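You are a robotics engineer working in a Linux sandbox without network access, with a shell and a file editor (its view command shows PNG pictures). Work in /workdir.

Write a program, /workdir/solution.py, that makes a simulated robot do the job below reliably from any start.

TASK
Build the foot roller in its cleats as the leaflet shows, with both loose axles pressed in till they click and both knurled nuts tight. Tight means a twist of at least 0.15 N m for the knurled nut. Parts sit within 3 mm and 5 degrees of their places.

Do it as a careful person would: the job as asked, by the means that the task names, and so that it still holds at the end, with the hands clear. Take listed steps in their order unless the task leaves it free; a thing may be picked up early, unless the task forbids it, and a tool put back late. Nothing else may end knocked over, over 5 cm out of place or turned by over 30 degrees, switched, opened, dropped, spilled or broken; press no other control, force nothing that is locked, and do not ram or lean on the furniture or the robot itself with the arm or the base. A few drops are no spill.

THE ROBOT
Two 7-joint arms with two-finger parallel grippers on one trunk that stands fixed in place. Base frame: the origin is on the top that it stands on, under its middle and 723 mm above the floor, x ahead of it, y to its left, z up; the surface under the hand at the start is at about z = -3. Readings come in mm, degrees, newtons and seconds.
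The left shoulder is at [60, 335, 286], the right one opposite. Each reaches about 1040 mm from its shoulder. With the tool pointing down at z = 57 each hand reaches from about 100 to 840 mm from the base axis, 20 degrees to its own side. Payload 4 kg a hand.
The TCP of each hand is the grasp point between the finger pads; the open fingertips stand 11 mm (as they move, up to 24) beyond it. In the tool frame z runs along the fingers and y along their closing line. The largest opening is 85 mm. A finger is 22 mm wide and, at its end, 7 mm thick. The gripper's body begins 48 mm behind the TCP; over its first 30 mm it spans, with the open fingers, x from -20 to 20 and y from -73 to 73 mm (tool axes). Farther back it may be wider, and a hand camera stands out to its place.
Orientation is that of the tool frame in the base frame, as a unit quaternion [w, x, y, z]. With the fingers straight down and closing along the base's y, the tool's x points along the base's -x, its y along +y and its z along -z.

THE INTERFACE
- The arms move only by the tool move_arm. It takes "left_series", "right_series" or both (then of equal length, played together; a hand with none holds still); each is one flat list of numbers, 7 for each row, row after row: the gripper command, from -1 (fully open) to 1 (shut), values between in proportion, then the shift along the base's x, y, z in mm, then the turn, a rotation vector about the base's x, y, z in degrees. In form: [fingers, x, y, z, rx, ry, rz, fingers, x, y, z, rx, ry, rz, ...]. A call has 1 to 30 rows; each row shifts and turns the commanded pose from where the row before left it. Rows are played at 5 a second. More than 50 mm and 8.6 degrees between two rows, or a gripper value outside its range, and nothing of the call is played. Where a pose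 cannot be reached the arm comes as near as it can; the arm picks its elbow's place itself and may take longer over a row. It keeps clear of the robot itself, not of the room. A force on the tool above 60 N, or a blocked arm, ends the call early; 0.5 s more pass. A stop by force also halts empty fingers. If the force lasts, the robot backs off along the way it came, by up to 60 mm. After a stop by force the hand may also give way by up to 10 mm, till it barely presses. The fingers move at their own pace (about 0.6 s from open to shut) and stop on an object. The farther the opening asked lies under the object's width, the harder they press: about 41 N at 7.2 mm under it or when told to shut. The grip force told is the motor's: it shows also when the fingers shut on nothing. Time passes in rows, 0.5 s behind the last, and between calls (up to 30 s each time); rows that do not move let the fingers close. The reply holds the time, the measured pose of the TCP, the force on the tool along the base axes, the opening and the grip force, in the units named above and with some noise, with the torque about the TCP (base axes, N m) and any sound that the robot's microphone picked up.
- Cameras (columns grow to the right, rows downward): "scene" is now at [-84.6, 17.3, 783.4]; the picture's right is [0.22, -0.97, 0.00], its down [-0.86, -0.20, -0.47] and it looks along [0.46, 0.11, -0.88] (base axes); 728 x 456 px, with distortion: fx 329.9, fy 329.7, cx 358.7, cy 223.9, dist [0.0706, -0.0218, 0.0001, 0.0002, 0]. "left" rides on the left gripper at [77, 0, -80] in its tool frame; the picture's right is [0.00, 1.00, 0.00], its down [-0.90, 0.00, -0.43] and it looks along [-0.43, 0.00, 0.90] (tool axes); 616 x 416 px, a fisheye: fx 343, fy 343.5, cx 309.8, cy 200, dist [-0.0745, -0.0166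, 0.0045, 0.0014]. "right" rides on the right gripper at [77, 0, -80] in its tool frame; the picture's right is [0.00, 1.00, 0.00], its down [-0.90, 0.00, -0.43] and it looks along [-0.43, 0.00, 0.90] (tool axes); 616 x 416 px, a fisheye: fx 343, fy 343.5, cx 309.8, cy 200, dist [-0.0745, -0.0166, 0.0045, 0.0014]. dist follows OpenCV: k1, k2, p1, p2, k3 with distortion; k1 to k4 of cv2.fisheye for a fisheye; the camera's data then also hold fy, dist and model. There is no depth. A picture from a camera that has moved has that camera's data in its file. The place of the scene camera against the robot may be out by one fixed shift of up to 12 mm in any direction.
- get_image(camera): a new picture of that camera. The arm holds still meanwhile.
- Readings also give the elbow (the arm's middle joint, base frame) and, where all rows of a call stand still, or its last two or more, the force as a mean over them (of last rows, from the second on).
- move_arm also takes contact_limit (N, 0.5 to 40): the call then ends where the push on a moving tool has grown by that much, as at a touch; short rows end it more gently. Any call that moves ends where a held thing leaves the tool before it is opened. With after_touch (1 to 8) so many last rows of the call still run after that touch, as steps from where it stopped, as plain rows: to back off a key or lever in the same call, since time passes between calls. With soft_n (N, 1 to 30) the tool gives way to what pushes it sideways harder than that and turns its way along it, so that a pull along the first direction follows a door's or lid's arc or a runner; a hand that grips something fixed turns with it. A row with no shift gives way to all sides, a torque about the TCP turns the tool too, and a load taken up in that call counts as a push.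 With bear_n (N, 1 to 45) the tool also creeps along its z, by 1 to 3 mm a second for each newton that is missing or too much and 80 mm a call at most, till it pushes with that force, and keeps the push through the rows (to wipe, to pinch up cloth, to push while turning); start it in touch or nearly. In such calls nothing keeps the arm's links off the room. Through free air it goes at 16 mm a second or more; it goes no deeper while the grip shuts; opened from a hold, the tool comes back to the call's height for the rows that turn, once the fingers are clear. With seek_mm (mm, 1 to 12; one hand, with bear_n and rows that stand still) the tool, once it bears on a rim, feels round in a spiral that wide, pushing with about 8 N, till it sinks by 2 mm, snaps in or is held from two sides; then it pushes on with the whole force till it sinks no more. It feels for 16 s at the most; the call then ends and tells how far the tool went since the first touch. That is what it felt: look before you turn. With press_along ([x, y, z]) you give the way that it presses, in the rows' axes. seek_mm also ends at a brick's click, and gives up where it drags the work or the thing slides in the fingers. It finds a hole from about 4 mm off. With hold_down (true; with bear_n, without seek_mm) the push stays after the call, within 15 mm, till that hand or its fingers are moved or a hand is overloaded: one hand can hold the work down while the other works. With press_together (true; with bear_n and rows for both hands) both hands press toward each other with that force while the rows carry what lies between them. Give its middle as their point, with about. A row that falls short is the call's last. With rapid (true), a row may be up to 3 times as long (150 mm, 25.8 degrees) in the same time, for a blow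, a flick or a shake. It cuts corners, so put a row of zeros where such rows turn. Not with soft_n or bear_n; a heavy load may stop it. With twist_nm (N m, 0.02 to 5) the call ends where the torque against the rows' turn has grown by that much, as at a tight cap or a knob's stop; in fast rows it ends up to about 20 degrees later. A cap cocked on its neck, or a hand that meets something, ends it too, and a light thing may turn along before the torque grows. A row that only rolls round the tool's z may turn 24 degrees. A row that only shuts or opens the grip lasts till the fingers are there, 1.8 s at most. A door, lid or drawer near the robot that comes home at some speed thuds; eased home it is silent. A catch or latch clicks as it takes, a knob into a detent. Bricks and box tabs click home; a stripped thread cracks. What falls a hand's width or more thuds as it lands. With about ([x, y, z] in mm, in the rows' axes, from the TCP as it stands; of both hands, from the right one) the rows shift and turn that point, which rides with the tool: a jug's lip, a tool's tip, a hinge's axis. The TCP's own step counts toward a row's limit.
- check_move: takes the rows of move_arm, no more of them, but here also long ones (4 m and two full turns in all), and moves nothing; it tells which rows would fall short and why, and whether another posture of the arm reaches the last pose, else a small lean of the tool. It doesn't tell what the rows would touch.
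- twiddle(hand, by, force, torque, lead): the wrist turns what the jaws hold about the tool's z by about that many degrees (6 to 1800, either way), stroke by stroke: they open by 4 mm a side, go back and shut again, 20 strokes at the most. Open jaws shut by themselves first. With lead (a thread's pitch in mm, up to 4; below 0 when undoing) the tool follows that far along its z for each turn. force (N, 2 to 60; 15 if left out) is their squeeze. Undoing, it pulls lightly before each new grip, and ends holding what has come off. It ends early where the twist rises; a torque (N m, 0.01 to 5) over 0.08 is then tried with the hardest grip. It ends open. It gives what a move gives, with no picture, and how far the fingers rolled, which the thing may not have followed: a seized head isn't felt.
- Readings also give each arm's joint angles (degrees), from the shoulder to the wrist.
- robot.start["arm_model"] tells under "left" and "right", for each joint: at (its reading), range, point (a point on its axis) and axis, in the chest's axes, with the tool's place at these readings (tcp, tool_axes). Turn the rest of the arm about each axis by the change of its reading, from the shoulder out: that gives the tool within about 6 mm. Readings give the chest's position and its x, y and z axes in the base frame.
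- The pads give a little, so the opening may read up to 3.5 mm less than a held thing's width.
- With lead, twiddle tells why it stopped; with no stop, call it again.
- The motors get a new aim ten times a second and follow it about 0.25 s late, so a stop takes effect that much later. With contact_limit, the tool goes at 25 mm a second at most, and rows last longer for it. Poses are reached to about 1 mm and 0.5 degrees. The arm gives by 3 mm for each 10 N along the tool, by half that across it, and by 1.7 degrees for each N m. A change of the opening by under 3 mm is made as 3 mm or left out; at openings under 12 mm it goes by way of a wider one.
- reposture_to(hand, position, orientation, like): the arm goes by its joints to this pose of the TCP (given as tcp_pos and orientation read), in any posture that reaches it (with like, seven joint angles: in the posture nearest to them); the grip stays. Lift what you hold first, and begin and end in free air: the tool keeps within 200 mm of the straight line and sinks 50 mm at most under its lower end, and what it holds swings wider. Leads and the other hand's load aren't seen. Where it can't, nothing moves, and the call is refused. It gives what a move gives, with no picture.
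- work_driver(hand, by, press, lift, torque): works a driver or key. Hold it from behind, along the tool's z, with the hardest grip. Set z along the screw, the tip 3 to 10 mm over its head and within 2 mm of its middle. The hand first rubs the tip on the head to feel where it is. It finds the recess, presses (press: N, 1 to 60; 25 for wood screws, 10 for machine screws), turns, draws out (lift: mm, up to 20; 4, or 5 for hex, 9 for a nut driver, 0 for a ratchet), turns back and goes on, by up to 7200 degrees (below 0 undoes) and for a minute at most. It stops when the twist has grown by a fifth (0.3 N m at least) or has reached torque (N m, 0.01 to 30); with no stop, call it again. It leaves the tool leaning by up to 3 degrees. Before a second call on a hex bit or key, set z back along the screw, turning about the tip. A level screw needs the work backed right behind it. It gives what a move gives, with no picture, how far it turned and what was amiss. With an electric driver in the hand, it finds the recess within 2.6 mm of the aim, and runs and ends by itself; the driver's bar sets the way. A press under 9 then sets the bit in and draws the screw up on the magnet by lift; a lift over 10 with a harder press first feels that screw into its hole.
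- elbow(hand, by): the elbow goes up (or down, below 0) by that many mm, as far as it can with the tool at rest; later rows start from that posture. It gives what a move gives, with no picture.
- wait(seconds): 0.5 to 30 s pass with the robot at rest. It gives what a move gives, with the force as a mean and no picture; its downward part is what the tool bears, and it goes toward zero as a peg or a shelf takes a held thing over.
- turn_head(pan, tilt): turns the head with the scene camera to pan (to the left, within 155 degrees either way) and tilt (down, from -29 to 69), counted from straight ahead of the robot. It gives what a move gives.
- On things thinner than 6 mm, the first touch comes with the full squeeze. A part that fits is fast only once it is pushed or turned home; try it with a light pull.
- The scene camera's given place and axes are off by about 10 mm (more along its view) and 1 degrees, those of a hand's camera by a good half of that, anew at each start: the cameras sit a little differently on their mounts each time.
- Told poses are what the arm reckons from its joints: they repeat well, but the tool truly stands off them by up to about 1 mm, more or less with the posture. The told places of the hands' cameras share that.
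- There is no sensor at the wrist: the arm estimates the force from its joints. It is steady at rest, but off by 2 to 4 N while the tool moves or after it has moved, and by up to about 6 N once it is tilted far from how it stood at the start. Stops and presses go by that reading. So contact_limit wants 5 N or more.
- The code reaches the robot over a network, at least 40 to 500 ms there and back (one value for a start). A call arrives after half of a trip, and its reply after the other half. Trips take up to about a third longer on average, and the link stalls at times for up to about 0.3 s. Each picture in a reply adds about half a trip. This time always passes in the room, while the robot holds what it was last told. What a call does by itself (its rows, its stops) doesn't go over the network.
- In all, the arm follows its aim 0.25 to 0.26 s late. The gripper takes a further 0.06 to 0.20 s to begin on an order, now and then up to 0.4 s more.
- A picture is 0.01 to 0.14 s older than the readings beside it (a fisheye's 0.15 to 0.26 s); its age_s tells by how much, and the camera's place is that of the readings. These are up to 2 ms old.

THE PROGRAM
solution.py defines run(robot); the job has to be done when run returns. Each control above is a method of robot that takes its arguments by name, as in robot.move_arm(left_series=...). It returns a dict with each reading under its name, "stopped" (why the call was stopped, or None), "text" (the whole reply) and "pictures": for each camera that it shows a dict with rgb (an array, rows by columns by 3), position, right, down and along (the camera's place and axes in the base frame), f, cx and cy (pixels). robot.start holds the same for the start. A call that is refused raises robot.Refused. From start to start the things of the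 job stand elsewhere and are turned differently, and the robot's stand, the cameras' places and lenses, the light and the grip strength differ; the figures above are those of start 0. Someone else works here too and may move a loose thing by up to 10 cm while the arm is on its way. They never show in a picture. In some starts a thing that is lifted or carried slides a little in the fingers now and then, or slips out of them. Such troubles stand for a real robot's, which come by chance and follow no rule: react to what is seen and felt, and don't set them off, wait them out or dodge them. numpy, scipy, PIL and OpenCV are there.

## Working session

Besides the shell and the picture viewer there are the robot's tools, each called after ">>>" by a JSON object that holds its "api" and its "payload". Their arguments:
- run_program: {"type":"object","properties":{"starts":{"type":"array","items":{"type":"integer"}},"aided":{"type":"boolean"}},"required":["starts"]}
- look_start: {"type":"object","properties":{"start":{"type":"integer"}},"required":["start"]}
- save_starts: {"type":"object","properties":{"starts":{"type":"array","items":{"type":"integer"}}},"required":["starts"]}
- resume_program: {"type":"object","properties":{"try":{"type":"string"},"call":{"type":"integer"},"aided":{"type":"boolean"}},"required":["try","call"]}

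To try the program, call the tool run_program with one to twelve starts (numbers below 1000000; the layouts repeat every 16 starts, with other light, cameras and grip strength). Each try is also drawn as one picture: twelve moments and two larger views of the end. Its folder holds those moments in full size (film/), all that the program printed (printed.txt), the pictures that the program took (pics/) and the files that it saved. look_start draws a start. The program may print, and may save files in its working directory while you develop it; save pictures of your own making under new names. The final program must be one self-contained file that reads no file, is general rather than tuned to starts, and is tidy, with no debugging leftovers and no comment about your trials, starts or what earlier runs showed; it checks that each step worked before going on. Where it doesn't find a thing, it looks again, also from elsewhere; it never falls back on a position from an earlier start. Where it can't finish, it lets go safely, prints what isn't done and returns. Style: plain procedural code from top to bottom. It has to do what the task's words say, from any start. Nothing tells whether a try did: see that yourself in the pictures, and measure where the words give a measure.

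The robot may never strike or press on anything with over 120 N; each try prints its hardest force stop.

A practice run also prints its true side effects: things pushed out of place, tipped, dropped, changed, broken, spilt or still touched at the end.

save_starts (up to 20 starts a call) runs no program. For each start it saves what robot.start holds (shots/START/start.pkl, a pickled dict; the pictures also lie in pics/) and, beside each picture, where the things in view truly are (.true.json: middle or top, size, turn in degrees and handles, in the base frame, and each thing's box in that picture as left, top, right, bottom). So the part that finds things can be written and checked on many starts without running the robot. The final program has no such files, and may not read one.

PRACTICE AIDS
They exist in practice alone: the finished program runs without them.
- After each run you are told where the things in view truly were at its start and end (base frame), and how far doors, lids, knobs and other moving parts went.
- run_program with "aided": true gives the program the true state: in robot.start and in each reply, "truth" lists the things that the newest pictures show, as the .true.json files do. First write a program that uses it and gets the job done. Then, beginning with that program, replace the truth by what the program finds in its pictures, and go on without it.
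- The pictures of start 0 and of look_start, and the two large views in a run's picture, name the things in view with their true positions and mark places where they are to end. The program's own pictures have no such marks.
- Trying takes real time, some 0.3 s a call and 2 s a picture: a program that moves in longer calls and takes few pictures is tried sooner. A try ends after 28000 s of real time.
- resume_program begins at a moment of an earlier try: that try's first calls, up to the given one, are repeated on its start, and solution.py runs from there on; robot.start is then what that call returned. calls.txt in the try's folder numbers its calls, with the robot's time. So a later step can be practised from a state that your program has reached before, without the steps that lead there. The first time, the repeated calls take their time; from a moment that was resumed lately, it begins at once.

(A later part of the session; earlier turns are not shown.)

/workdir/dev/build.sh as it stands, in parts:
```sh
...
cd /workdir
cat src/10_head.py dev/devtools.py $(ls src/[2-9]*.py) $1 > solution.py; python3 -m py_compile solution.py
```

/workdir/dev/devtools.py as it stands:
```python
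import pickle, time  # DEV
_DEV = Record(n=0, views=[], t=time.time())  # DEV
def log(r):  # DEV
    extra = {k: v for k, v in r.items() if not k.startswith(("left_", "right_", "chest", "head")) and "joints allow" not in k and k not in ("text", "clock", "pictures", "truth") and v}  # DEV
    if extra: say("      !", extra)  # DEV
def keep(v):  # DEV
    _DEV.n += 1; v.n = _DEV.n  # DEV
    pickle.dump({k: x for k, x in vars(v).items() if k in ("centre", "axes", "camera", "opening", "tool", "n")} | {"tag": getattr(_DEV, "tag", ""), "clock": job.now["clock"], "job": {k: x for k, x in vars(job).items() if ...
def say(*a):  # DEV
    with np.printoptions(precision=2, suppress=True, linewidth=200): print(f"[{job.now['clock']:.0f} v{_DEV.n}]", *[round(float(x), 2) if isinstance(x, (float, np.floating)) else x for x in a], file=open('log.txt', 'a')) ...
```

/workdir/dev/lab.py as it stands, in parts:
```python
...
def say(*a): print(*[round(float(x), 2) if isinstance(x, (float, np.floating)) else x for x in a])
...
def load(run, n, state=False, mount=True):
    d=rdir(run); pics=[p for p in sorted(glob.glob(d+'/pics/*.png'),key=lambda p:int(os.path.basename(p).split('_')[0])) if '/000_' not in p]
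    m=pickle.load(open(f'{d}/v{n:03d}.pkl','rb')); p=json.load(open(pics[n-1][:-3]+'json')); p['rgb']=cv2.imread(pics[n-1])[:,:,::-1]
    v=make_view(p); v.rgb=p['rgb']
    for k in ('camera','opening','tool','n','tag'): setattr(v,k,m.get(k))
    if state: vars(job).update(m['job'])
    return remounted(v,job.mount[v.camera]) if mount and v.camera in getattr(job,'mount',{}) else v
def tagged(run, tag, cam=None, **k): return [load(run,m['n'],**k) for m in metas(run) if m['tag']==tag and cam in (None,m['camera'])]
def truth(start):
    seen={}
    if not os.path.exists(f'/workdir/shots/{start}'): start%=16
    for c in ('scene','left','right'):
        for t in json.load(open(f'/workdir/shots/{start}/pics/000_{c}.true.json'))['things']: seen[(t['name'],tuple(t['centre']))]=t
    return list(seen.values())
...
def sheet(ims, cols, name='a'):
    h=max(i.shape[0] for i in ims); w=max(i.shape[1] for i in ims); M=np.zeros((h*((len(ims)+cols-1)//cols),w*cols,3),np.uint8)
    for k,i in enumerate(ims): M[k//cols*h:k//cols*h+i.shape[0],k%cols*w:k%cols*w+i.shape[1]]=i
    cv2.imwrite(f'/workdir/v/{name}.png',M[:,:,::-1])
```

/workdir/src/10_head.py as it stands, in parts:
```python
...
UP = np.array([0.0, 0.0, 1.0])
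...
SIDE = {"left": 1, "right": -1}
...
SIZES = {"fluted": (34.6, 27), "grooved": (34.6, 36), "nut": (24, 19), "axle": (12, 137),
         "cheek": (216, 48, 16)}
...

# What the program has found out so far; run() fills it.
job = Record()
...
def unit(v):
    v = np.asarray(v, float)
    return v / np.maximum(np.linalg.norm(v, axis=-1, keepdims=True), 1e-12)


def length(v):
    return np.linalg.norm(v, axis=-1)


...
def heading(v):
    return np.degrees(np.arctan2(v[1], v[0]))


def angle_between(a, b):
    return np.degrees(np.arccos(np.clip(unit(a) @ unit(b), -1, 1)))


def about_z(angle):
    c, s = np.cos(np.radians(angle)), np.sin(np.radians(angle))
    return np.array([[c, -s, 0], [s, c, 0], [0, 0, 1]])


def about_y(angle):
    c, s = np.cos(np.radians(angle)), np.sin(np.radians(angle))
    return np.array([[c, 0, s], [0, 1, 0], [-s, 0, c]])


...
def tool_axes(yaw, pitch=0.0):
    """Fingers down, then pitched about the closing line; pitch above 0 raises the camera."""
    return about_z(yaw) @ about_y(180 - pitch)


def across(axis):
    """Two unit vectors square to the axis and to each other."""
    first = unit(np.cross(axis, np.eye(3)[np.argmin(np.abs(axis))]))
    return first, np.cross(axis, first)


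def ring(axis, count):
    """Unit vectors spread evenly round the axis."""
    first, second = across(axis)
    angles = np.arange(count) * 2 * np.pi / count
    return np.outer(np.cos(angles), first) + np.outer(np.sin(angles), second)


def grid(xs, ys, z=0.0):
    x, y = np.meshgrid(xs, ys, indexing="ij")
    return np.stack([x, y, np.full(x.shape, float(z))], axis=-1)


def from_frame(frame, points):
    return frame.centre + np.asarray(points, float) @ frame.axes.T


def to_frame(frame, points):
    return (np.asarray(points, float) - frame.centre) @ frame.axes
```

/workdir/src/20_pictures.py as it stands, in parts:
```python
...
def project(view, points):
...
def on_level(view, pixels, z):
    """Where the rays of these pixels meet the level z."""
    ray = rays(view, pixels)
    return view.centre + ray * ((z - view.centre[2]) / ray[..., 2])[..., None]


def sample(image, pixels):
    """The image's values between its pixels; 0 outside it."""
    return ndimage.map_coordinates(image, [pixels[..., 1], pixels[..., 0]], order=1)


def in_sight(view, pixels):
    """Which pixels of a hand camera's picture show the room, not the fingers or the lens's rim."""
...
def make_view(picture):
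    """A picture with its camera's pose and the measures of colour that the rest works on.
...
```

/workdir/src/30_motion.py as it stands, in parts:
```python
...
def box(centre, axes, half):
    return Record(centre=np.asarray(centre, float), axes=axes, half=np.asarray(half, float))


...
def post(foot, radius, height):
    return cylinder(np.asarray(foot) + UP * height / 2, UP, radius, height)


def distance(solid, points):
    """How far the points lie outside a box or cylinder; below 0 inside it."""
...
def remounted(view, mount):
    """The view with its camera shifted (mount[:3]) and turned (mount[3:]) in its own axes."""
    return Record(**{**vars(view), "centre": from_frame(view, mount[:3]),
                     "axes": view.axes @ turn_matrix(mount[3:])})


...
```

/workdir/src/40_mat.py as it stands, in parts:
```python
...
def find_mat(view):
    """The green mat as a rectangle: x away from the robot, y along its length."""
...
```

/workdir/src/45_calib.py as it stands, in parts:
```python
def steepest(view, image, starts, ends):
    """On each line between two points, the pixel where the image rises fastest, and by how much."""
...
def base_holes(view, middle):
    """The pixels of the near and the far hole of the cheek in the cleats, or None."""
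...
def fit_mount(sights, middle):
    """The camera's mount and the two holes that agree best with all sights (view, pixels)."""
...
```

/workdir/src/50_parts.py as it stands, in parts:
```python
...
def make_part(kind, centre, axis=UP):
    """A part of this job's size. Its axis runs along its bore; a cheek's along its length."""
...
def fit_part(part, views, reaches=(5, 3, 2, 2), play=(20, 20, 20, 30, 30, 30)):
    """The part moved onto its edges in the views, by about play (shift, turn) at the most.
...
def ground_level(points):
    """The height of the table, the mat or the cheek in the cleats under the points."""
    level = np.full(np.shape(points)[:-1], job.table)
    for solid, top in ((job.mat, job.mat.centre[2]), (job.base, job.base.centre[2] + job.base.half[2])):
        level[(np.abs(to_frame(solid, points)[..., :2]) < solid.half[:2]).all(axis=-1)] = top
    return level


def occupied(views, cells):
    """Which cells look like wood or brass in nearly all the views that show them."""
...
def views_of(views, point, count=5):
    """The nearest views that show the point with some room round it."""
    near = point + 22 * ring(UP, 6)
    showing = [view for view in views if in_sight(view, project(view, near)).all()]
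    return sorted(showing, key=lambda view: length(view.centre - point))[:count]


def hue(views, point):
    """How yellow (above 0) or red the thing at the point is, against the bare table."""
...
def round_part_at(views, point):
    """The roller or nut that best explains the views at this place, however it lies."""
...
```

View /workdir/v/a.png

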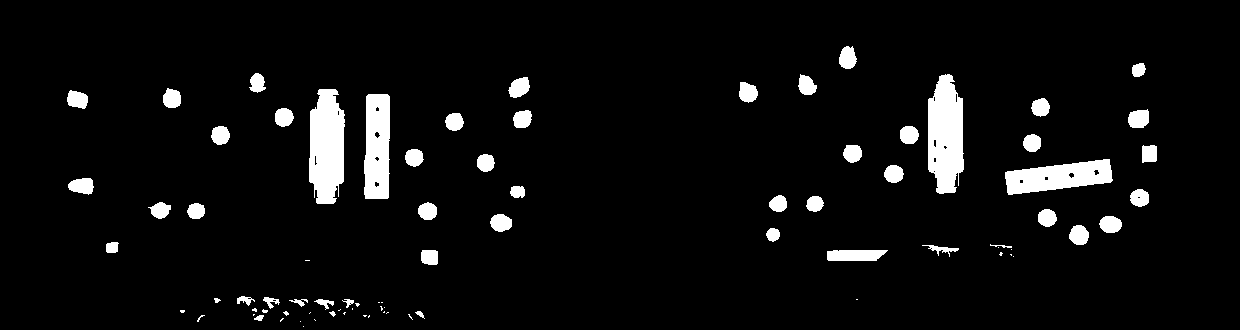

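```bash
cd /workdir; cat >> dev/lab.py <<'E'
def plane(v,o,a,b,ra,rb,res,step=10):
    B,A=np.meshgrid(np.arange(rb[0],rb[1],res),np.arange(ra[0],ra[1],res),indexing='ij')
    uv=project(v,np.array(o,float)+A[...,None]*np.array(a)+B[...,None]*np.array(b)).astype(np.float32)
    im=cv2.remap(np.ascontiguousarray(v.rgb),uv[...,0],uv[...,1],cv2.INTER_CUBIC); g=im.copy()
    for t in range(-2000,2000,step):
        c=(255,0,0) if t==0 else (0,255,255); x=int(round((t-ra[0])/res)); y=int(round((t-rb[0])/res))
        cv2.line(g,(x,0),(x,5000),c,1); cv2.line(g,(0,y),(5000,y),c,1)
    return cv2.addWeighted(im,0.65,g,0.35,0)
def side(v,o,ra,rb,res,step=10): return plane(v,o,unit(np.cross(UP,v.centre-np.array(o))),-UP,ra,rb,res,step)
E
cat > /tmp/o.py <<'E'
exec(open('dev/lab.py').read())
load('006_start0',1,state=True)
job.mount={'left':np.array([-5.06,2.63,7.85,-0.48,0.81,-0.41]),'right':np.array([3.53,1.66,-3.43,0.07,0.04,0.01])}; job.scale=0.959
def L(n,c):
    p=pickle.load(open(f'runs/002_start0/{n}.pkl','rb'))[0]; v=make_view(p); v.rgb=p['rgb']; v.opening=85; return remounted(v,job.mount[c])
X,Y=job.mat.axes.T[:2]; X=about_z(-6.56)[:,0]; Y=about_z(-6.56)[:,1]
r=(-22,22); k=0.14
n2,n1,f3,a0,f1=L('nut2','left'),L('nut1','right'),L('fix3','right'),L('ax0','right'),L('fix1','right')
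c=np.array([322.6,178.6,25])
ims=[plane(n2,[386.3,491,35.6],X,Y,r,r,k,5),plane(n2,[450.5,549.5,14],X,Y,r,r,k,5),plane(n1,[482.3,-268.2,8.5],*across(unit(n1.centre-[482,-268,8])),r,r,k,5),plane(f3,[256.3,98.8,44.3],X,Y,r,r,k,5),
 side(f3,c+X*74.8+UP*115,r,r,k,5),side(a0,[426,-94,135],r,r,k,5),plane(a0,[426,-94,33],X,Y,r,r,k,5),plane(f1,np.array([334,279,25])+X*25,X,Y,r,r,k,5)]
sheet(ims,4)
V=tagged('006_start0','survey'); 
sheet([plane(f1,c-UP*5,X,Y,(-130,130),(-50,50),0.3),plane(V[0],c*[1,1,0]+[0,0,-3],Y,X,(-350,300),(100,300),0.75,50),plane(V[6],c*[1,1,0]+[0,0,-3],Y,X,(-350,300),(100,300),0.75,50)],1,'b')
E
python3 /tmp/o.py
```

```text
(no output)
```

View /workdir/v/a.png

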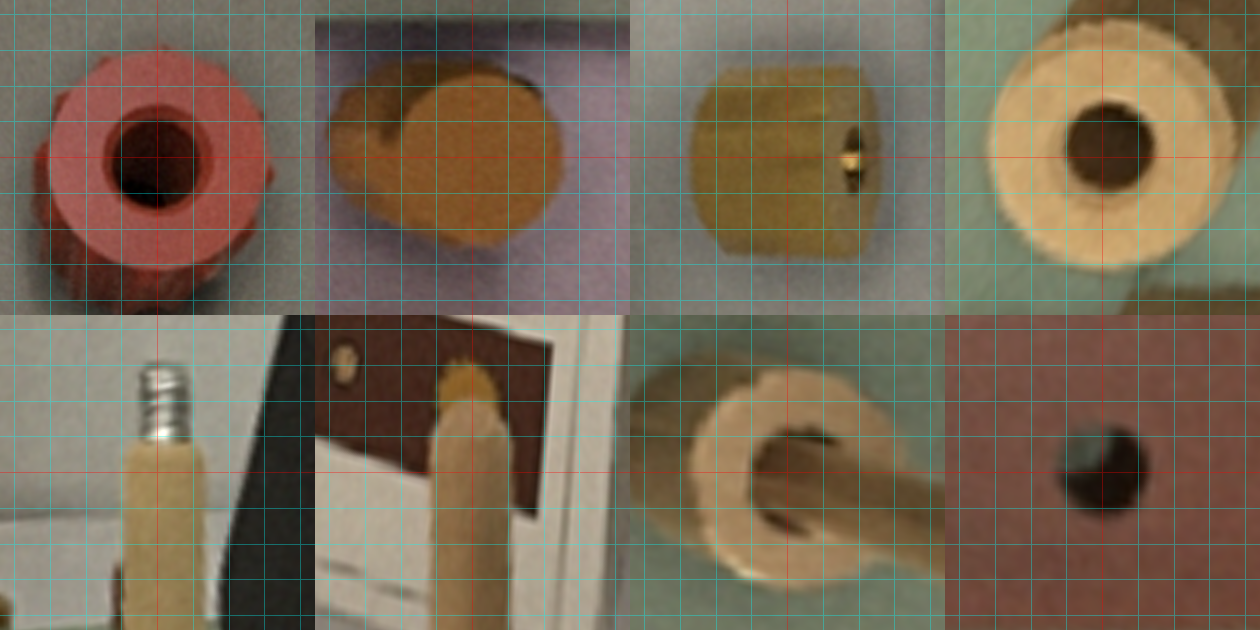

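View /workdir/v/b.png

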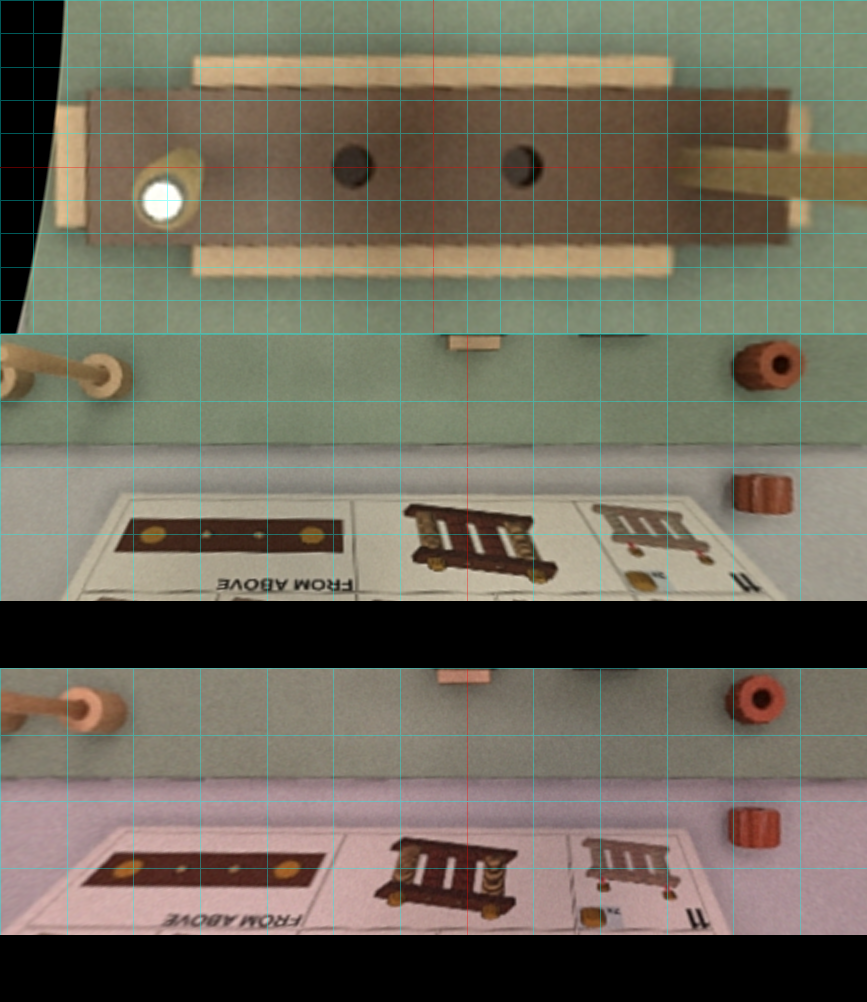

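```bash
cd /workdir; python3 - <<'E'
s=open('src/10_head.py').read()
a=s.index('SIZES = '); b=s.index('# What the program has')
s=s[:a]+'''SIZES = {"fluted": (34, 27), "grooved": (35.4, 36), "nut": (25.6, 22), "axle": (12, 137),
         "cheek": (216, 48, 16)}
BORES = {"fluted": 14.5, "grooved": 14, "cheek": 13}
ROW = np.array([-1.5, -0.5, 0.5, 1.5]) * 52  # the axles' places along a cheek
MAT_THICKNESS, HOLE_DEPTH, STUD_HEIGHT = 14, 12, 134

'''+s[b:]
s=s.replace("pitch above 0 raises the camera","pitch above 0 lowers the camera")
open('src/10_head.py','w').write(s)
E
cat >> src/45_calib.py <<'E'
def measure_mat(views):
    """Sets the mat's four edges where the hand cameras see them."""
    mat = job.mat
    limits = np.array([-mat.half, mat.half])
    for axis, end in ((0, 0), (0, 1), (1, 0), (1, 1)):
        line = np.zeros((40, 3))
        line[:, axis], line[:, 1 - axis] = limits[end, axis], np.linspace(*0.8 * limits[:, 1 - axis], 40)
        line, out, found = from_frame(mat, line), (2 * end - 1) * mat.axes[:, axis], []
        for view in views:
            points = line[in_sight(view, project(view, line + 40 * out))
                          & in_sight(view, project(view, line - 40 * out))]
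            if len(points) and (view.centre - line[0]) @ out < 30:
                for reach in (40, 6):
                    pixels, _ = steepest(view, cv2.GaussianBlur(view.greenness, (0, 0), 1.5),
                                         points + reach * out, points - reach * out)
                    points = on_level(view, pixels, mat.centre[2])
                found += list(to_frame(mat, points)[:, axis])
        if found:
            limits[end, axis] = np.median(found)
    mat.centre, mat.half = from_frame(mat, [*limits.mean(axis=0), 0]), (limits[1] - limits[0]) / 2


def leaflet_space(mat, margin):
    """The room that the leaflet takes, leaning back behind the middle of the mat."""
    return box(from_frame(mat, [mat.half[0] + 205, 0, 62]), mat.axes @ about_y(30),
               np.array([110, 215, 160]) + margin)


E
cat >> src/50_parts.py <<'E'
def open_end(views, nut):
    """The way that the nut's hole faces, from which of its ends is dark in the middle; or None."""
    votes = []
    for view in views_of(views, nut.centre, 8):
        facing = unit(view.centre - nut.centre) @ nut.axes[:, 2]
        normal = nut.axes[:, 2] * np.sign(facing)
        face = nut.centre + nut.half[1] * normal
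        if unit(view.centre - face) @ normal > 0.4:
            middle, rim = (sample(view.green, project(view, face + radius * ring(normal, 12)))
                           for radius in (2.2, 8))
            shade = np.percentile(middle, 25) / np.median(rim)
            votes.append(facing * np.clip((0.8 - shade) / 0.15, -1, 2))
    nut.votes = np.array(votes)  # DEV
    return nut.axes[:, 2] * np.sign(sum(votes)) if abs(sum(votes)) > 0.55 else None


def long_part_in(views, cells, mask, kind):
    """The cheek, or an axle, that lies flat within the mask; or None."""
    span, width = np.sort(SIZES[kind])[::-1][:2] * job.scale
    offsets = grid(np.arange(-120, 121, CELL), np.arange(-120, 121, CELL))
    best = (0.6, None, None)
    for yaw in range(0, 180, 3):
        along, aside = np.abs(offsets @ about_z(yaw)).transpose(2, 0, 1)[:2]
        inside = (along < span / 2) & (aside < width / 2 - 1)
        beside = (along < span / 2 + 14) & (aside < width / 2 + 14) & ~inside
        shape = (inside / inside.sum() - 0.4 * beside / beside.sum()).astype(np.float32)
        score = cv2.filter2D(mask.astype(np.float32), -1, shape, borderType=cv2.BORDER_CONSTANT)
        if score.max() > best[0]:
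            best = (score.max(), cells[score > score.max() - 1e-4][0], yaw + job.mat.yaw)
    _, centre, yaw = best
    if centre is None or len(views_of(views, centre)) < 2:
        return None
    part = fit_part(make_part(kind, centre, about_z(yaw)[:, 0]), views_of(views, centre), (8, 6, 4, 3, 2))
    return part if part.match > 0.35 else None


def peaks(cells, mask, least):
    """The middles of the mask's round patches that are at least so far from its border."""
    depth = ndimage.gaussian_filter(ndimage.distance_transform_edt(mask), 1) * CELL
    found = []
    while depth.max() > least and len(found) < 40:
        found.append(cells.reshape(-1, 3)[np.argmax(depth)])
        depth[length(cells[..., :2] - found[-1][:2]) < depth.max() + 11] = 0
    return found


def clear_of(solids, cells, margin):
    mask = np.ones(cells.shape[:-1], bool)
    for solid in solids:
        mask &= distance(solid, cells) > margin
    return mask


def find_parts(views, middle, half):
    """All loose parts within a rectangle that is set square to the mat."""
    cells = from_frame(Record(centre=middle, axes=job.mat.axes),
                       grid(np.arange(-half[0], half[0], CELL), np.arange(-half[1], half[1], CELL)))
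    parts = []
    cells[..., 2] = job.mat.centre[2] + SIZES["axle"][1] / 2 * job.scale
    for point in peaks(cells, occupied(views, cells) & clear_of(job.fixed, cells, 10), 2.2):
        if len(views_of(views, point)) >= 2:
            axle = fit_part(make_part("axle", point), views_of(views, point), (6, 4, 3, 2),
                            (10, 10, 0.3, 10, 10, 10))
            parts += [axle] if axle.match > 0.35 and clear_of(parts, axle.centre, 5) else []
    cells[..., 2] = ground_level(cells) + 7
    mask = ndimage.binary_closing(occupied(views, cells), iterations=4)
    mask &= clear_of(job.fixed, cells, 3) & clear_of(parts, cells, 12)
    for kind in ("cheek", "axle"):
        part = long_part_in(views, cells, mask, kind)
        if part is not None:
            parts.append(part)
            mask &= distance(part, cells) > 4
    for point in peaks(cells, mask, 6.5):
        part = round_part_at(views, point)
        if part is not None: say("   seen", part.kind, part.centre, "match", part.match, "grow", part.grow, "hue", hue(views_of(views, point), point), "tilt", angle_between(np.abs(part.axes[:, 2]), UP))  # DEV
        if part is not None and part.match > 0.33 and clear_of(parts + job.fixed, part.centre, 6):
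            part.opens = open_end(views, part) if part.kind == "nut" else None
            parts.append(part)
    return parts


E
sed -i 's/^MAT_THICKNESS.*/&\nCELL = 2.0  # the mesh of the maps that parts are sought in/' src/10_head.py
cat > /tmp/o.py <<'E'
exec(open('dev/lab.py').read())
for r,st in (('006_start0',0),('006_start13',13)):
  F={}; say0=say; say=lambda *a:0
  for h in SIDE:
    S=[(v,base_holes(v,job.c)) for v in tagged(r,'cal',h,state=True)+tagged(r,'survey',h)]
    F[h]=f=fit_mount([s for s in S if s[1] is not None],job.c)
  job.mount={h:F[h].mount for h in F}; V=tagged(r,'survey'); T=truth(st)
  job.scale=length(f.far-f.near)/52
  job.base=make_part('cheek',(f.near+f.far)/2-UP*8*job.scale,f.far-f.near); m=job.mat
  m.centre=m.centre+job.base.centre-job.c; m.centre[2]=f.near[2]-16*job.scale; job.table=m.centre[2]-14*job.scale; m.axes=job.base.axes; m.yaw=heading(f.far-f.near)
  measure_mat(V); print(to_frame(job.base,m.centre)/job.scale,m.half/job.scale); job.leaflet=leaflet_space(m,3)
  job.fixed=[box(job.base.centre,job.base.axes,job.base.half+[10,10,0])]+[post(from_frame(job.base,[x*job.scale,0,0]),6,142) for x in ROW[[0,3]]]
  t=time.time(); P=find_parts(V,m.centre,m.half+200); print(time.time()-t); say=say0
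  for p in P:
    tt=min(T,key=lambda t:length(p.centre-t['centre']))
    say(p.kind,'m',p.match,p.grow,'tilt',round(angle_between(np.abs(p.axes[:,2]),UP)),tt['tilt'],(p.centre-tt['centre']).round(1) if length(p.centre-tt['centre'])<20 else p.centre,*([p.opens,p.votes] if p.kind=='nut' else []))
ims=[]
for s in range(16):
    pic=pickle.load(open(f'shots/{s}/start.pkl','rb'))['pictures']['scene']; v=make_view(pic); v.rgb=pic['rgb']; m=find_mat(v)
    ims.append(plane(v,from_frame(m,[m.half[0],0,-13]),m.axes[:,1],m.axes[:,0],(-320,320),(-20,100),1.0,100))
sheet(ims,2)
E
python3 /tmp/o.py
```

```text
[ 30.15 -50.29  -8.  ] [159.45 429.31]
13.701235294342041
axle m 0.44 -0.07 tilt 5 0 [ 417.04 -168.98   75.19]
axle m 0.36 0.14 tilt 8 0 [ 416.29 -157.96   75.11]
cheek m 0.67 -0.05 tilt 1 0 [-0.  -0.3 -0.4]
grooved m 0.64 0.21 tilt 1 0 [ 0.7 -0.4 -0.6]
grooved m 0.63 0.16 tilt 0 0 [0.1 0.2 0.1]
grooved m 0.65 0.12 tilt 1 0 [ 0.2 -0.2 -0.3]
fluted m 0.58 -0.11 tilt 1 0 [ 0.2 -0.  -0.9]
fluted m 0.54 -0.25 tilt 1 0 [ 0.6  0.1 -0.6]
fluted m 0.6 0.12 tilt 18 0 [ 0.3  3.  -3.8]
fluted m 0.57 -0.16 tilt 1 0 [-0.2 -0.5 -0.9]
fluted m 0.67 -0.44 tilt 30 28 [ 0.2 -0.2 -1.4]
fluted m 0.59 -0.07 tilt 1 0 [ 0.2  0.2 -1.3]
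fluted m 0.61 -0.4 tilt 2 0 [ 0.4  0.1 -0.4]
grooved m 0.77 -0.6 tilt 26 27 [1.3 0.6 1.7]
grooved m 0.77 -1.04 tilt 89 90 [1.6 0.1 2. ]
nut m 0.49 1.14 tilt 78 0 [426.37 -93.59  21.9 ] None []
grooved m 0.65 0.04 tilt 1 0 [-0.1 -0.2 -0.9]
fluted m 0.77 -0.53 tilt 87 90 [ 0.1 -0.8  0.9]
nut m 0.74 -0.22 tilt 4 0 [450.58 549.9    3.05] [ 0.01  0.08 -1.  ] [-0.98 -0.95 -0.93 -0.91 -0.79 -0.77 -0.68]
nut m 0.63 -0.31 tilt 85 27 [ 482.44 -268.42    9.65] None []
[ 30.57 -49.83  -8.  ] [159.37 429.24]
15.208345890045166
axle m 0.51 -0.19 tilt 1 0 [464.44 -75.43  79.45]
cheek m 0.62 -0.05 tilt 2 0 [ 0.5 -0.3 -0.2]
axle m 0.35 -0.97 tilt 89 0 [352.71 224.82  19.76]
grooved m 0.71 0.0 tilt 1 0 [ 0.5 -0.2 -0.4]
grooved m 0.68 0.06 tilt 1 0 [ 0.4 -0.3 -0.4]
grooved m 0.71 0.18 tilt 1 0 [ 0.3 -0.  -1.1]
grooved m 0.77 0.12 tilt 1 0 [-0.1 -0.4 -0.8]
fluted m 0.71 -0.53 tilt 30 29 [-0.4  0.3  0.5]
grooved m 0.76 0.1 tilt 1 0 [-0.   0.4 -0.6]
grooved m 0.6 -0.27 tilt 3 0 [-0.4  0.6 -0.1]
fluted m 0.59 -0.11 tilt 1 0 [-0.4 -0.2 -0.4]
fluted m 0.55 -0.11 tilt 3 0 [-0.2  0.2 -0.5]
fluted m 0.6 -0.21 tilt 2 0 [ 0.1  0.5 -0.1]
fluted m 0.71 -0.41 tilt 26 27 [-0.5  0.7  0.2]
fluted m 0.55 -0.44 tilt 1 0 [0.3 0.2 0.6]
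fluted m 0.54 0.09 tilt 19 0 [-0.9  3.2 -2.8]
fluted m 0.66 -0.57 tilt 90 90 [-0.8 -0.2  0.8]
nut m 0.57 1.16 tilt 81 0 [460.34  -2.16  25.41] [ 0.1  -0.98  0.16] [ 0.56 -0.49 -0.49 -0.67]
nut m 0.67 -0.69 tilt 4 0 [527.81 -84.52   9.44] [ 0.07  0.02 -1.  ] [-0.97 -0.98 -0.83 -0.69 -0.68]
nut m 0.85 -0.56 tilt 39 29 [160.78 626.69  14.99] [ 0.08 -0.62 -0.78] [-0.72 -0.57]
```

View /workdir/v/a.png

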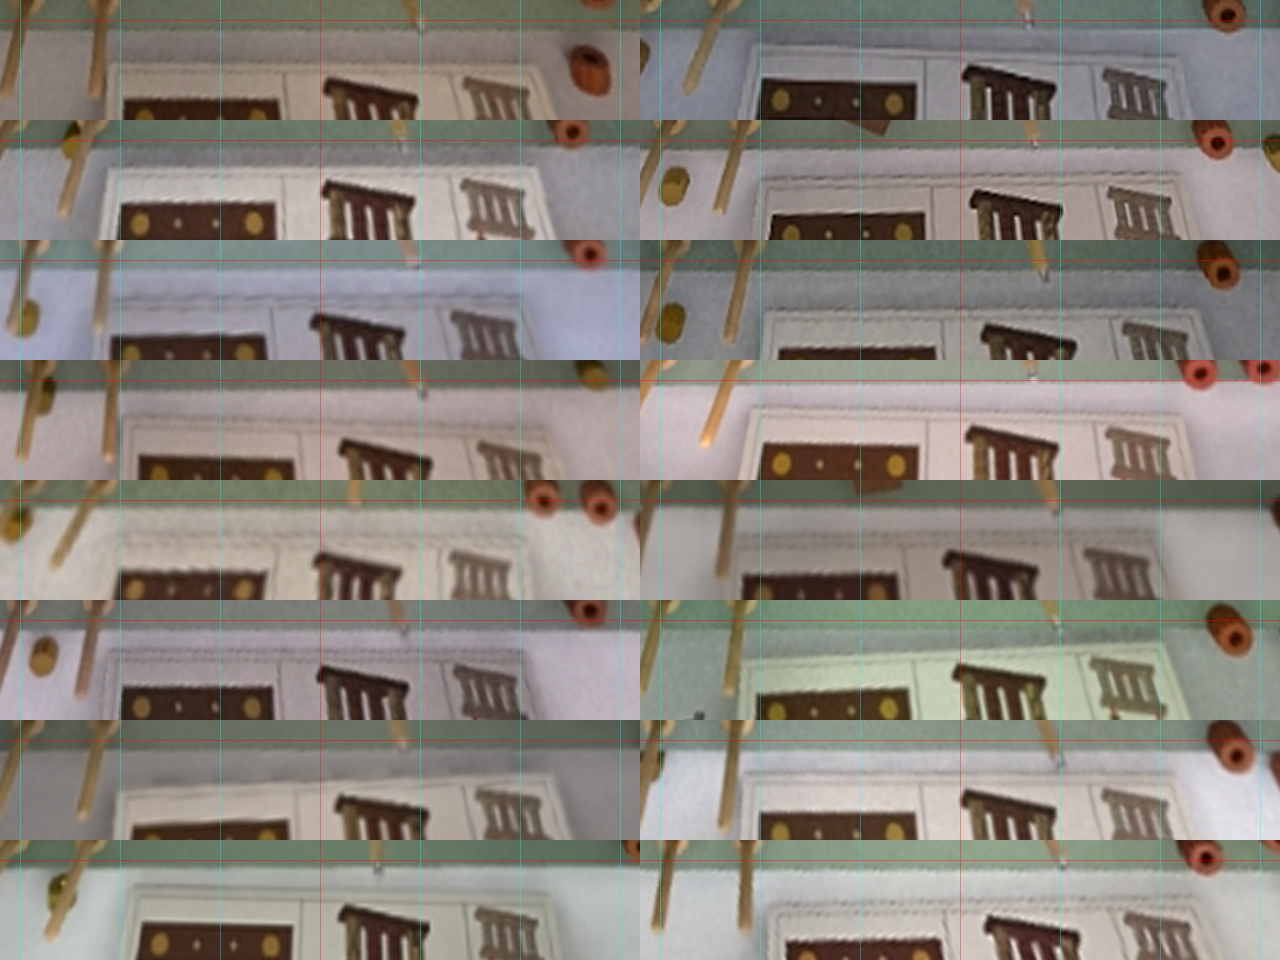

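```bash
cd /workdir && ls -la . src dev runs && cat dev/build.sh && cat src/10_head.py src/20_pictures.py
```

```text
.:
total 72
drwxr-xr-x 10 agent agent  4096 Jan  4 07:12 .
drwxr-xr-x 22 root  root   4096 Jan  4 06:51 ..
drwxr-xr-x  2 agent agent  4096 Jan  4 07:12 __pycache__
drwxr-xr-x  2 agent agent  4096 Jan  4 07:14 dev
-rw-r--r--  1 agent agent   568 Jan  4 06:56 lst.py
drwxr-xr-x  2 agent agent  4096 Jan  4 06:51 pics
drwxr-xr-x  6 agent agent  4096 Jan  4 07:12 runs
drwxr-xr-x 62 agent agent  4096 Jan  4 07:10 shots
-rw-r--r--  1 agent agent 25411 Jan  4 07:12 solution.py
drwxr-xr-x  2 agent agent  4096 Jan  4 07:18 src
drwxr-xr-x  3 agent agent  4096 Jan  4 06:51 start0
drwxr-xr-x  2 agent agent  4096 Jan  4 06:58 v

dev:
total 40
drwxr-xr-x  2 agent agent 4096 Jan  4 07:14 .
drwxr-xr-x 10 agent agent 4096 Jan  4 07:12 ..
-rw-r--r--  1 agent agent 1440 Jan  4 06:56 base0.py
-rwxr-xr-x  1 agent agent  186 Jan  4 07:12 build.sh
-rw-r--r--  1 agent agent  928 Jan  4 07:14 devtools.py
-rw-r--r--  1 agent agent 1675 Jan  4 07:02 geo.py
-rw-r--r--  1 agent agent 1591 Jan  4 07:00 kin0.py
-rw-r--r--  1 agent agent 3172 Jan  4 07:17 lab.py
-rw-r--r--  1 agent agent  506 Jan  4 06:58 mont.py
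-rw-r--r--  1 agent agent 1694 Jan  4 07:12 run_collect.py

runs:
total 24
drwxr-xr-x  6 agent agent 4096 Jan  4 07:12 .
drwxr-xr-x 10 agent agent 4096 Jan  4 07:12 ..
drwxr-xr-x  4 agent agent 4096 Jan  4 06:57 002_start0
drwxr-xr-x  4 agent agent 4096 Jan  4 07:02 003_start14
drwxr-xr-x  4 agent agent 4096 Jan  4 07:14 006_start0
drwxr-xr-x  4 agent agent 4096 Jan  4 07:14 006_start13

src:
total 56
drwxr-xr-x  2 agent agent  4096 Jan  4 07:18 .
drwxr-xr-x 10 agent agent  4096 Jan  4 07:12 ..
-rw-r--r--  1 agent agent  3161 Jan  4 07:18 10_head.py
-rw-r--r--  1 agent agent  3440 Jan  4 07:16 20_pictures.py
-rw-r--r--  1 agent agent 15022 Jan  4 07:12 30_motion.py
-rw-r--r--  1 agent agent  2147 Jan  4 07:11 40_mat.py
-rw-r--r--  1 agent agent  4730 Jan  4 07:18 45_calib.py
-rw-r--r--  1 agent agent 11800 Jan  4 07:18 50_parts.py
#!/bin/bash
# build.sh [run stub] : development build with logging
cd /workdir
cat src/10_head.py dev/devtools.py $(ls src/[2-9]*.py) $1 > solution.py; python3 -m py_compile solution.py
"""Builds the foot roller in its cleats, in the order of the leaflet.

Lengths are in mm and angles in degrees, in the base frame unless told otherwise.
"""
from types import SimpleNamespace as Record

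import cv2
import numpy as np
from scipy import ndimage
from scipy.optimize import least_squares
from scipy.spatial.transform import Rotation

UP = np.array([0.0, 0.0, 1.0])

# The robot.
SIDE = {"left": 1, "right": -1}
OTHER = {"left": "right", "right": "left"}
UPPER_ARM, FOREARM, HAND = 420.8, 314.3, 309.5
FULL_OPENING = 85.2
PALM = 47.0  # how far the gripper's body begins behind the TCP
CAMERA_PLACE = np.array([77.0, 0.0, -80.0])  # in the tool frame

# The kit's proportions. The real sizes are these times job.scale, which is measured.
SIZES = {"fluted": (34, 27), "grooved": (35.4, 36), "nut": (25.6, 22), "axle": (12, 137),
         "cheek": (216, 48, 16)}
BORES = {"fluted": 14.5, "grooved": 14, "cheek": 13}
ROW = np.array([-1.5, -0.5, 0.5, 1.5]) * 52  # the axles' places along a cheek
MAT_THICKNESS, HOLE_DEPTH, STUD_HEIGHT = 14, 12, 134
CELL = 2.0  # the mesh of the maps that parts are sought in

# What the program has found out so far; run() fills it.
job = Record()


class Trouble(Exception):
    """A step did not work."""


# ------------------------------------------------------------------ geometry

def unit(v):
    v = np.asarray(v, float)
    return v / np.maximum(np.linalg.norm(v, axis=-1, keepdims=True), 1e-12)


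def length(v):
    return np.linalg.norm(v, axis=-1)


def wrap(angle, period=360.0):
    return (angle + period / 2) % period - period / 2


def heading(v):
    return np.degrees(np.arctan2(v[1], v[0]))


def angle_between(a, b):
    return np.degrees(np.arccos(np.clip(unit(a) @ unit(b), -1, 1)))


def about_z(angle):
    c, s = np.cos(np.radians(angle)), np.sin(np.radians(angle))
    return np.array([[c, -s, 0], [s, c, 0], [0, 0, 1]])


def about_y(angle):
    c, s = np.cos(np.radians(angle)), np.sin(np.radians(angle))
    return np.array([[c, 0, s], [0, 1, 0], [-s, 0, c]])


def turn_matrix(vector):
    return Rotation.from_rotvec(vector, degrees=True).as_matrix()


def turn_vector(matrix):
    return Rotation.from_matrix(matrix).as_rotvec(degrees=True)


def tool_axes(yaw, pitch=0.0):
    """Fingers down, then pitched about the closing line; pitch above 0 lowers the camera."""
    return about_z(yaw) @ about_y(180 - pitch)


def across(axis):
    """Two unit vectors square to the axis and to each other."""
    first = unit(np.cross(axis, np.eye(3)[np.argmin(np.abs(axis))]))
    return first, np.cross(axis, first)


def ring(axis, count):
    """Unit vectors spread evenly round the axis."""
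    first, second = across(axis)
    angles = np.arange(count) * 2 * np.pi / count
    return np.outer(np.cos(angles), first) + np.outer(np.sin(angles), second)


def grid(xs, ys, z=0.0):
    x, y = np.meshgrid(xs, ys, indexing="ij")
    return np.stack([x, y, np.full(x.shape, float(z))], axis=-1)


def from_frame(frame, points):
    return frame.centre + np.asarray(points, float) @ frame.axes.T


def to_frame(frame, points):
    return (np.asarray(points, float) - frame.centre) @ frame.axes


# ------------------------------------------------------------------ pictures

def lens_radius(lens, angle):
    """How far from the picture's middle, in focal lengths, a ray at this angle lands."""
    k = lens["dist"]
    if lens["model"] == "fisheye":
        t = np.minimum(angle, 1.5)
        return t * (1 + k[0] * t**2 + k[1] * t**4 + k[2] * t**6 + k[3] * t**8)
    t = np.tan(np.minimum(angle, 1.05))
    return t * (1 + k[0] * t**2 + k[1] * t**4 + k[4] * t**6)


def project(view, points):
    c = to_frame(view, points)
    off = np.hypot(c[..., 0], c[..., 1]) + 1e-9
    lens = view.lens
    gain = lens_radius(lens, np.arctan2(off, c[..., 2])) / off
    return np.stack([lens["cx"] + lens["f"] * gain * c[..., 0],
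                     lens["cy"] + lens["fy"] * gain * c[..., 1]], axis=-1)


def rays(view, pixels):
    lens = view.lens
    flat = (np.asarray(pixels, float) - [lens["cx"], lens["cy"]]) / [lens["f"], lens["fy"]]
    table = np.linspace(0, 1.5, 1000)
    angle = np.interp(length(flat), lens_radius(lens, table), table)[..., None]
    return np.concatenate([unit(flat) * np.sin(angle), np.cos(angle)], axis=-1) @ view.axes.T


def on_level(view, pixels, z):
    """Where the rays of these pixels meet the level z."""
    ray = rays(view, pixels)
    return view.centre + ray * ((z - view.centre[2]) / ray[..., 2])[..., None]


def sample(image, pixels):
    """The image's values between its pixels; 0 outside it."""
    return ndimage.map_coordinates(image, [pixels[..., 1], pixels[..., 0]], order=1)


def in_sight(view, pixels):
    """Which pixels of a hand camera's picture show the room, not the fingers or the lens's rim."""
    column, row = pixels[..., 0] - view.lens["cx"], pixels[..., 1] - view.lens["cy"]
    column, row = np.abs(column) / view.lens["f"], row / view.lens["fy"]
    height, width = view.red.shape
    inside = (pixels > 3).all(axis=-1) & (pixels < [width - 4, height - 12]).all(axis=-1)
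    return inside & (np.hypot(column, row) < 0.93) & ((row < 0.11) | (column < view.opening / 300))


def make_view(picture):
    """A picture with its camera's pose and the measures of colour that the rest works on.

    Mat and table have about the same ratio of red to blue, in light and in shade; wood and
    brass have a far higher one. "warmth" is the logarithm of that ratio against the ground's,
    "tint" the red in excess of it, which blends evenly across a blurred edge.
    """
    rgb = cv2.GaussianBlur(picture["rgb"].astype(np.float32), (0, 0), 0.7) + 8
    red, green, blue = cv2.split(rgb)
    ratio = np.log(red / blue)
    counts, edges = np.histogram(ratio[green > 0.6 * np.median(green)], 100, (-1, 1))
    ground = edges[np.argmax(ndimage.gaussian_filter1d(counts.astype(float), 3))] + 0.01
    axes = np.array([picture["right"], picture["down"], picture["along"]], float).T
    return Record(centre=np.array(picture["position"], float),
                  axes=Rotation.from_matrix(axes).as_matrix(),
                  lens={k: picture[k] for k in ("f", "fy", "cx", "cy", "dist", "model")},
                  red=red, green=green, warmth=ratio - np.float32(ground),
                  tint=red - blue * np.float32(np.exp(ground)),
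                  greenness=np.log(green) - np.log(red * blue) / 2)


def largest_patch(mask):
    labels, count = ndimage.label(mask)
    if count == 0:
        return mask
    return labels == 1 + np.argmax(np.bincount(labels.ravel())[1:])
```

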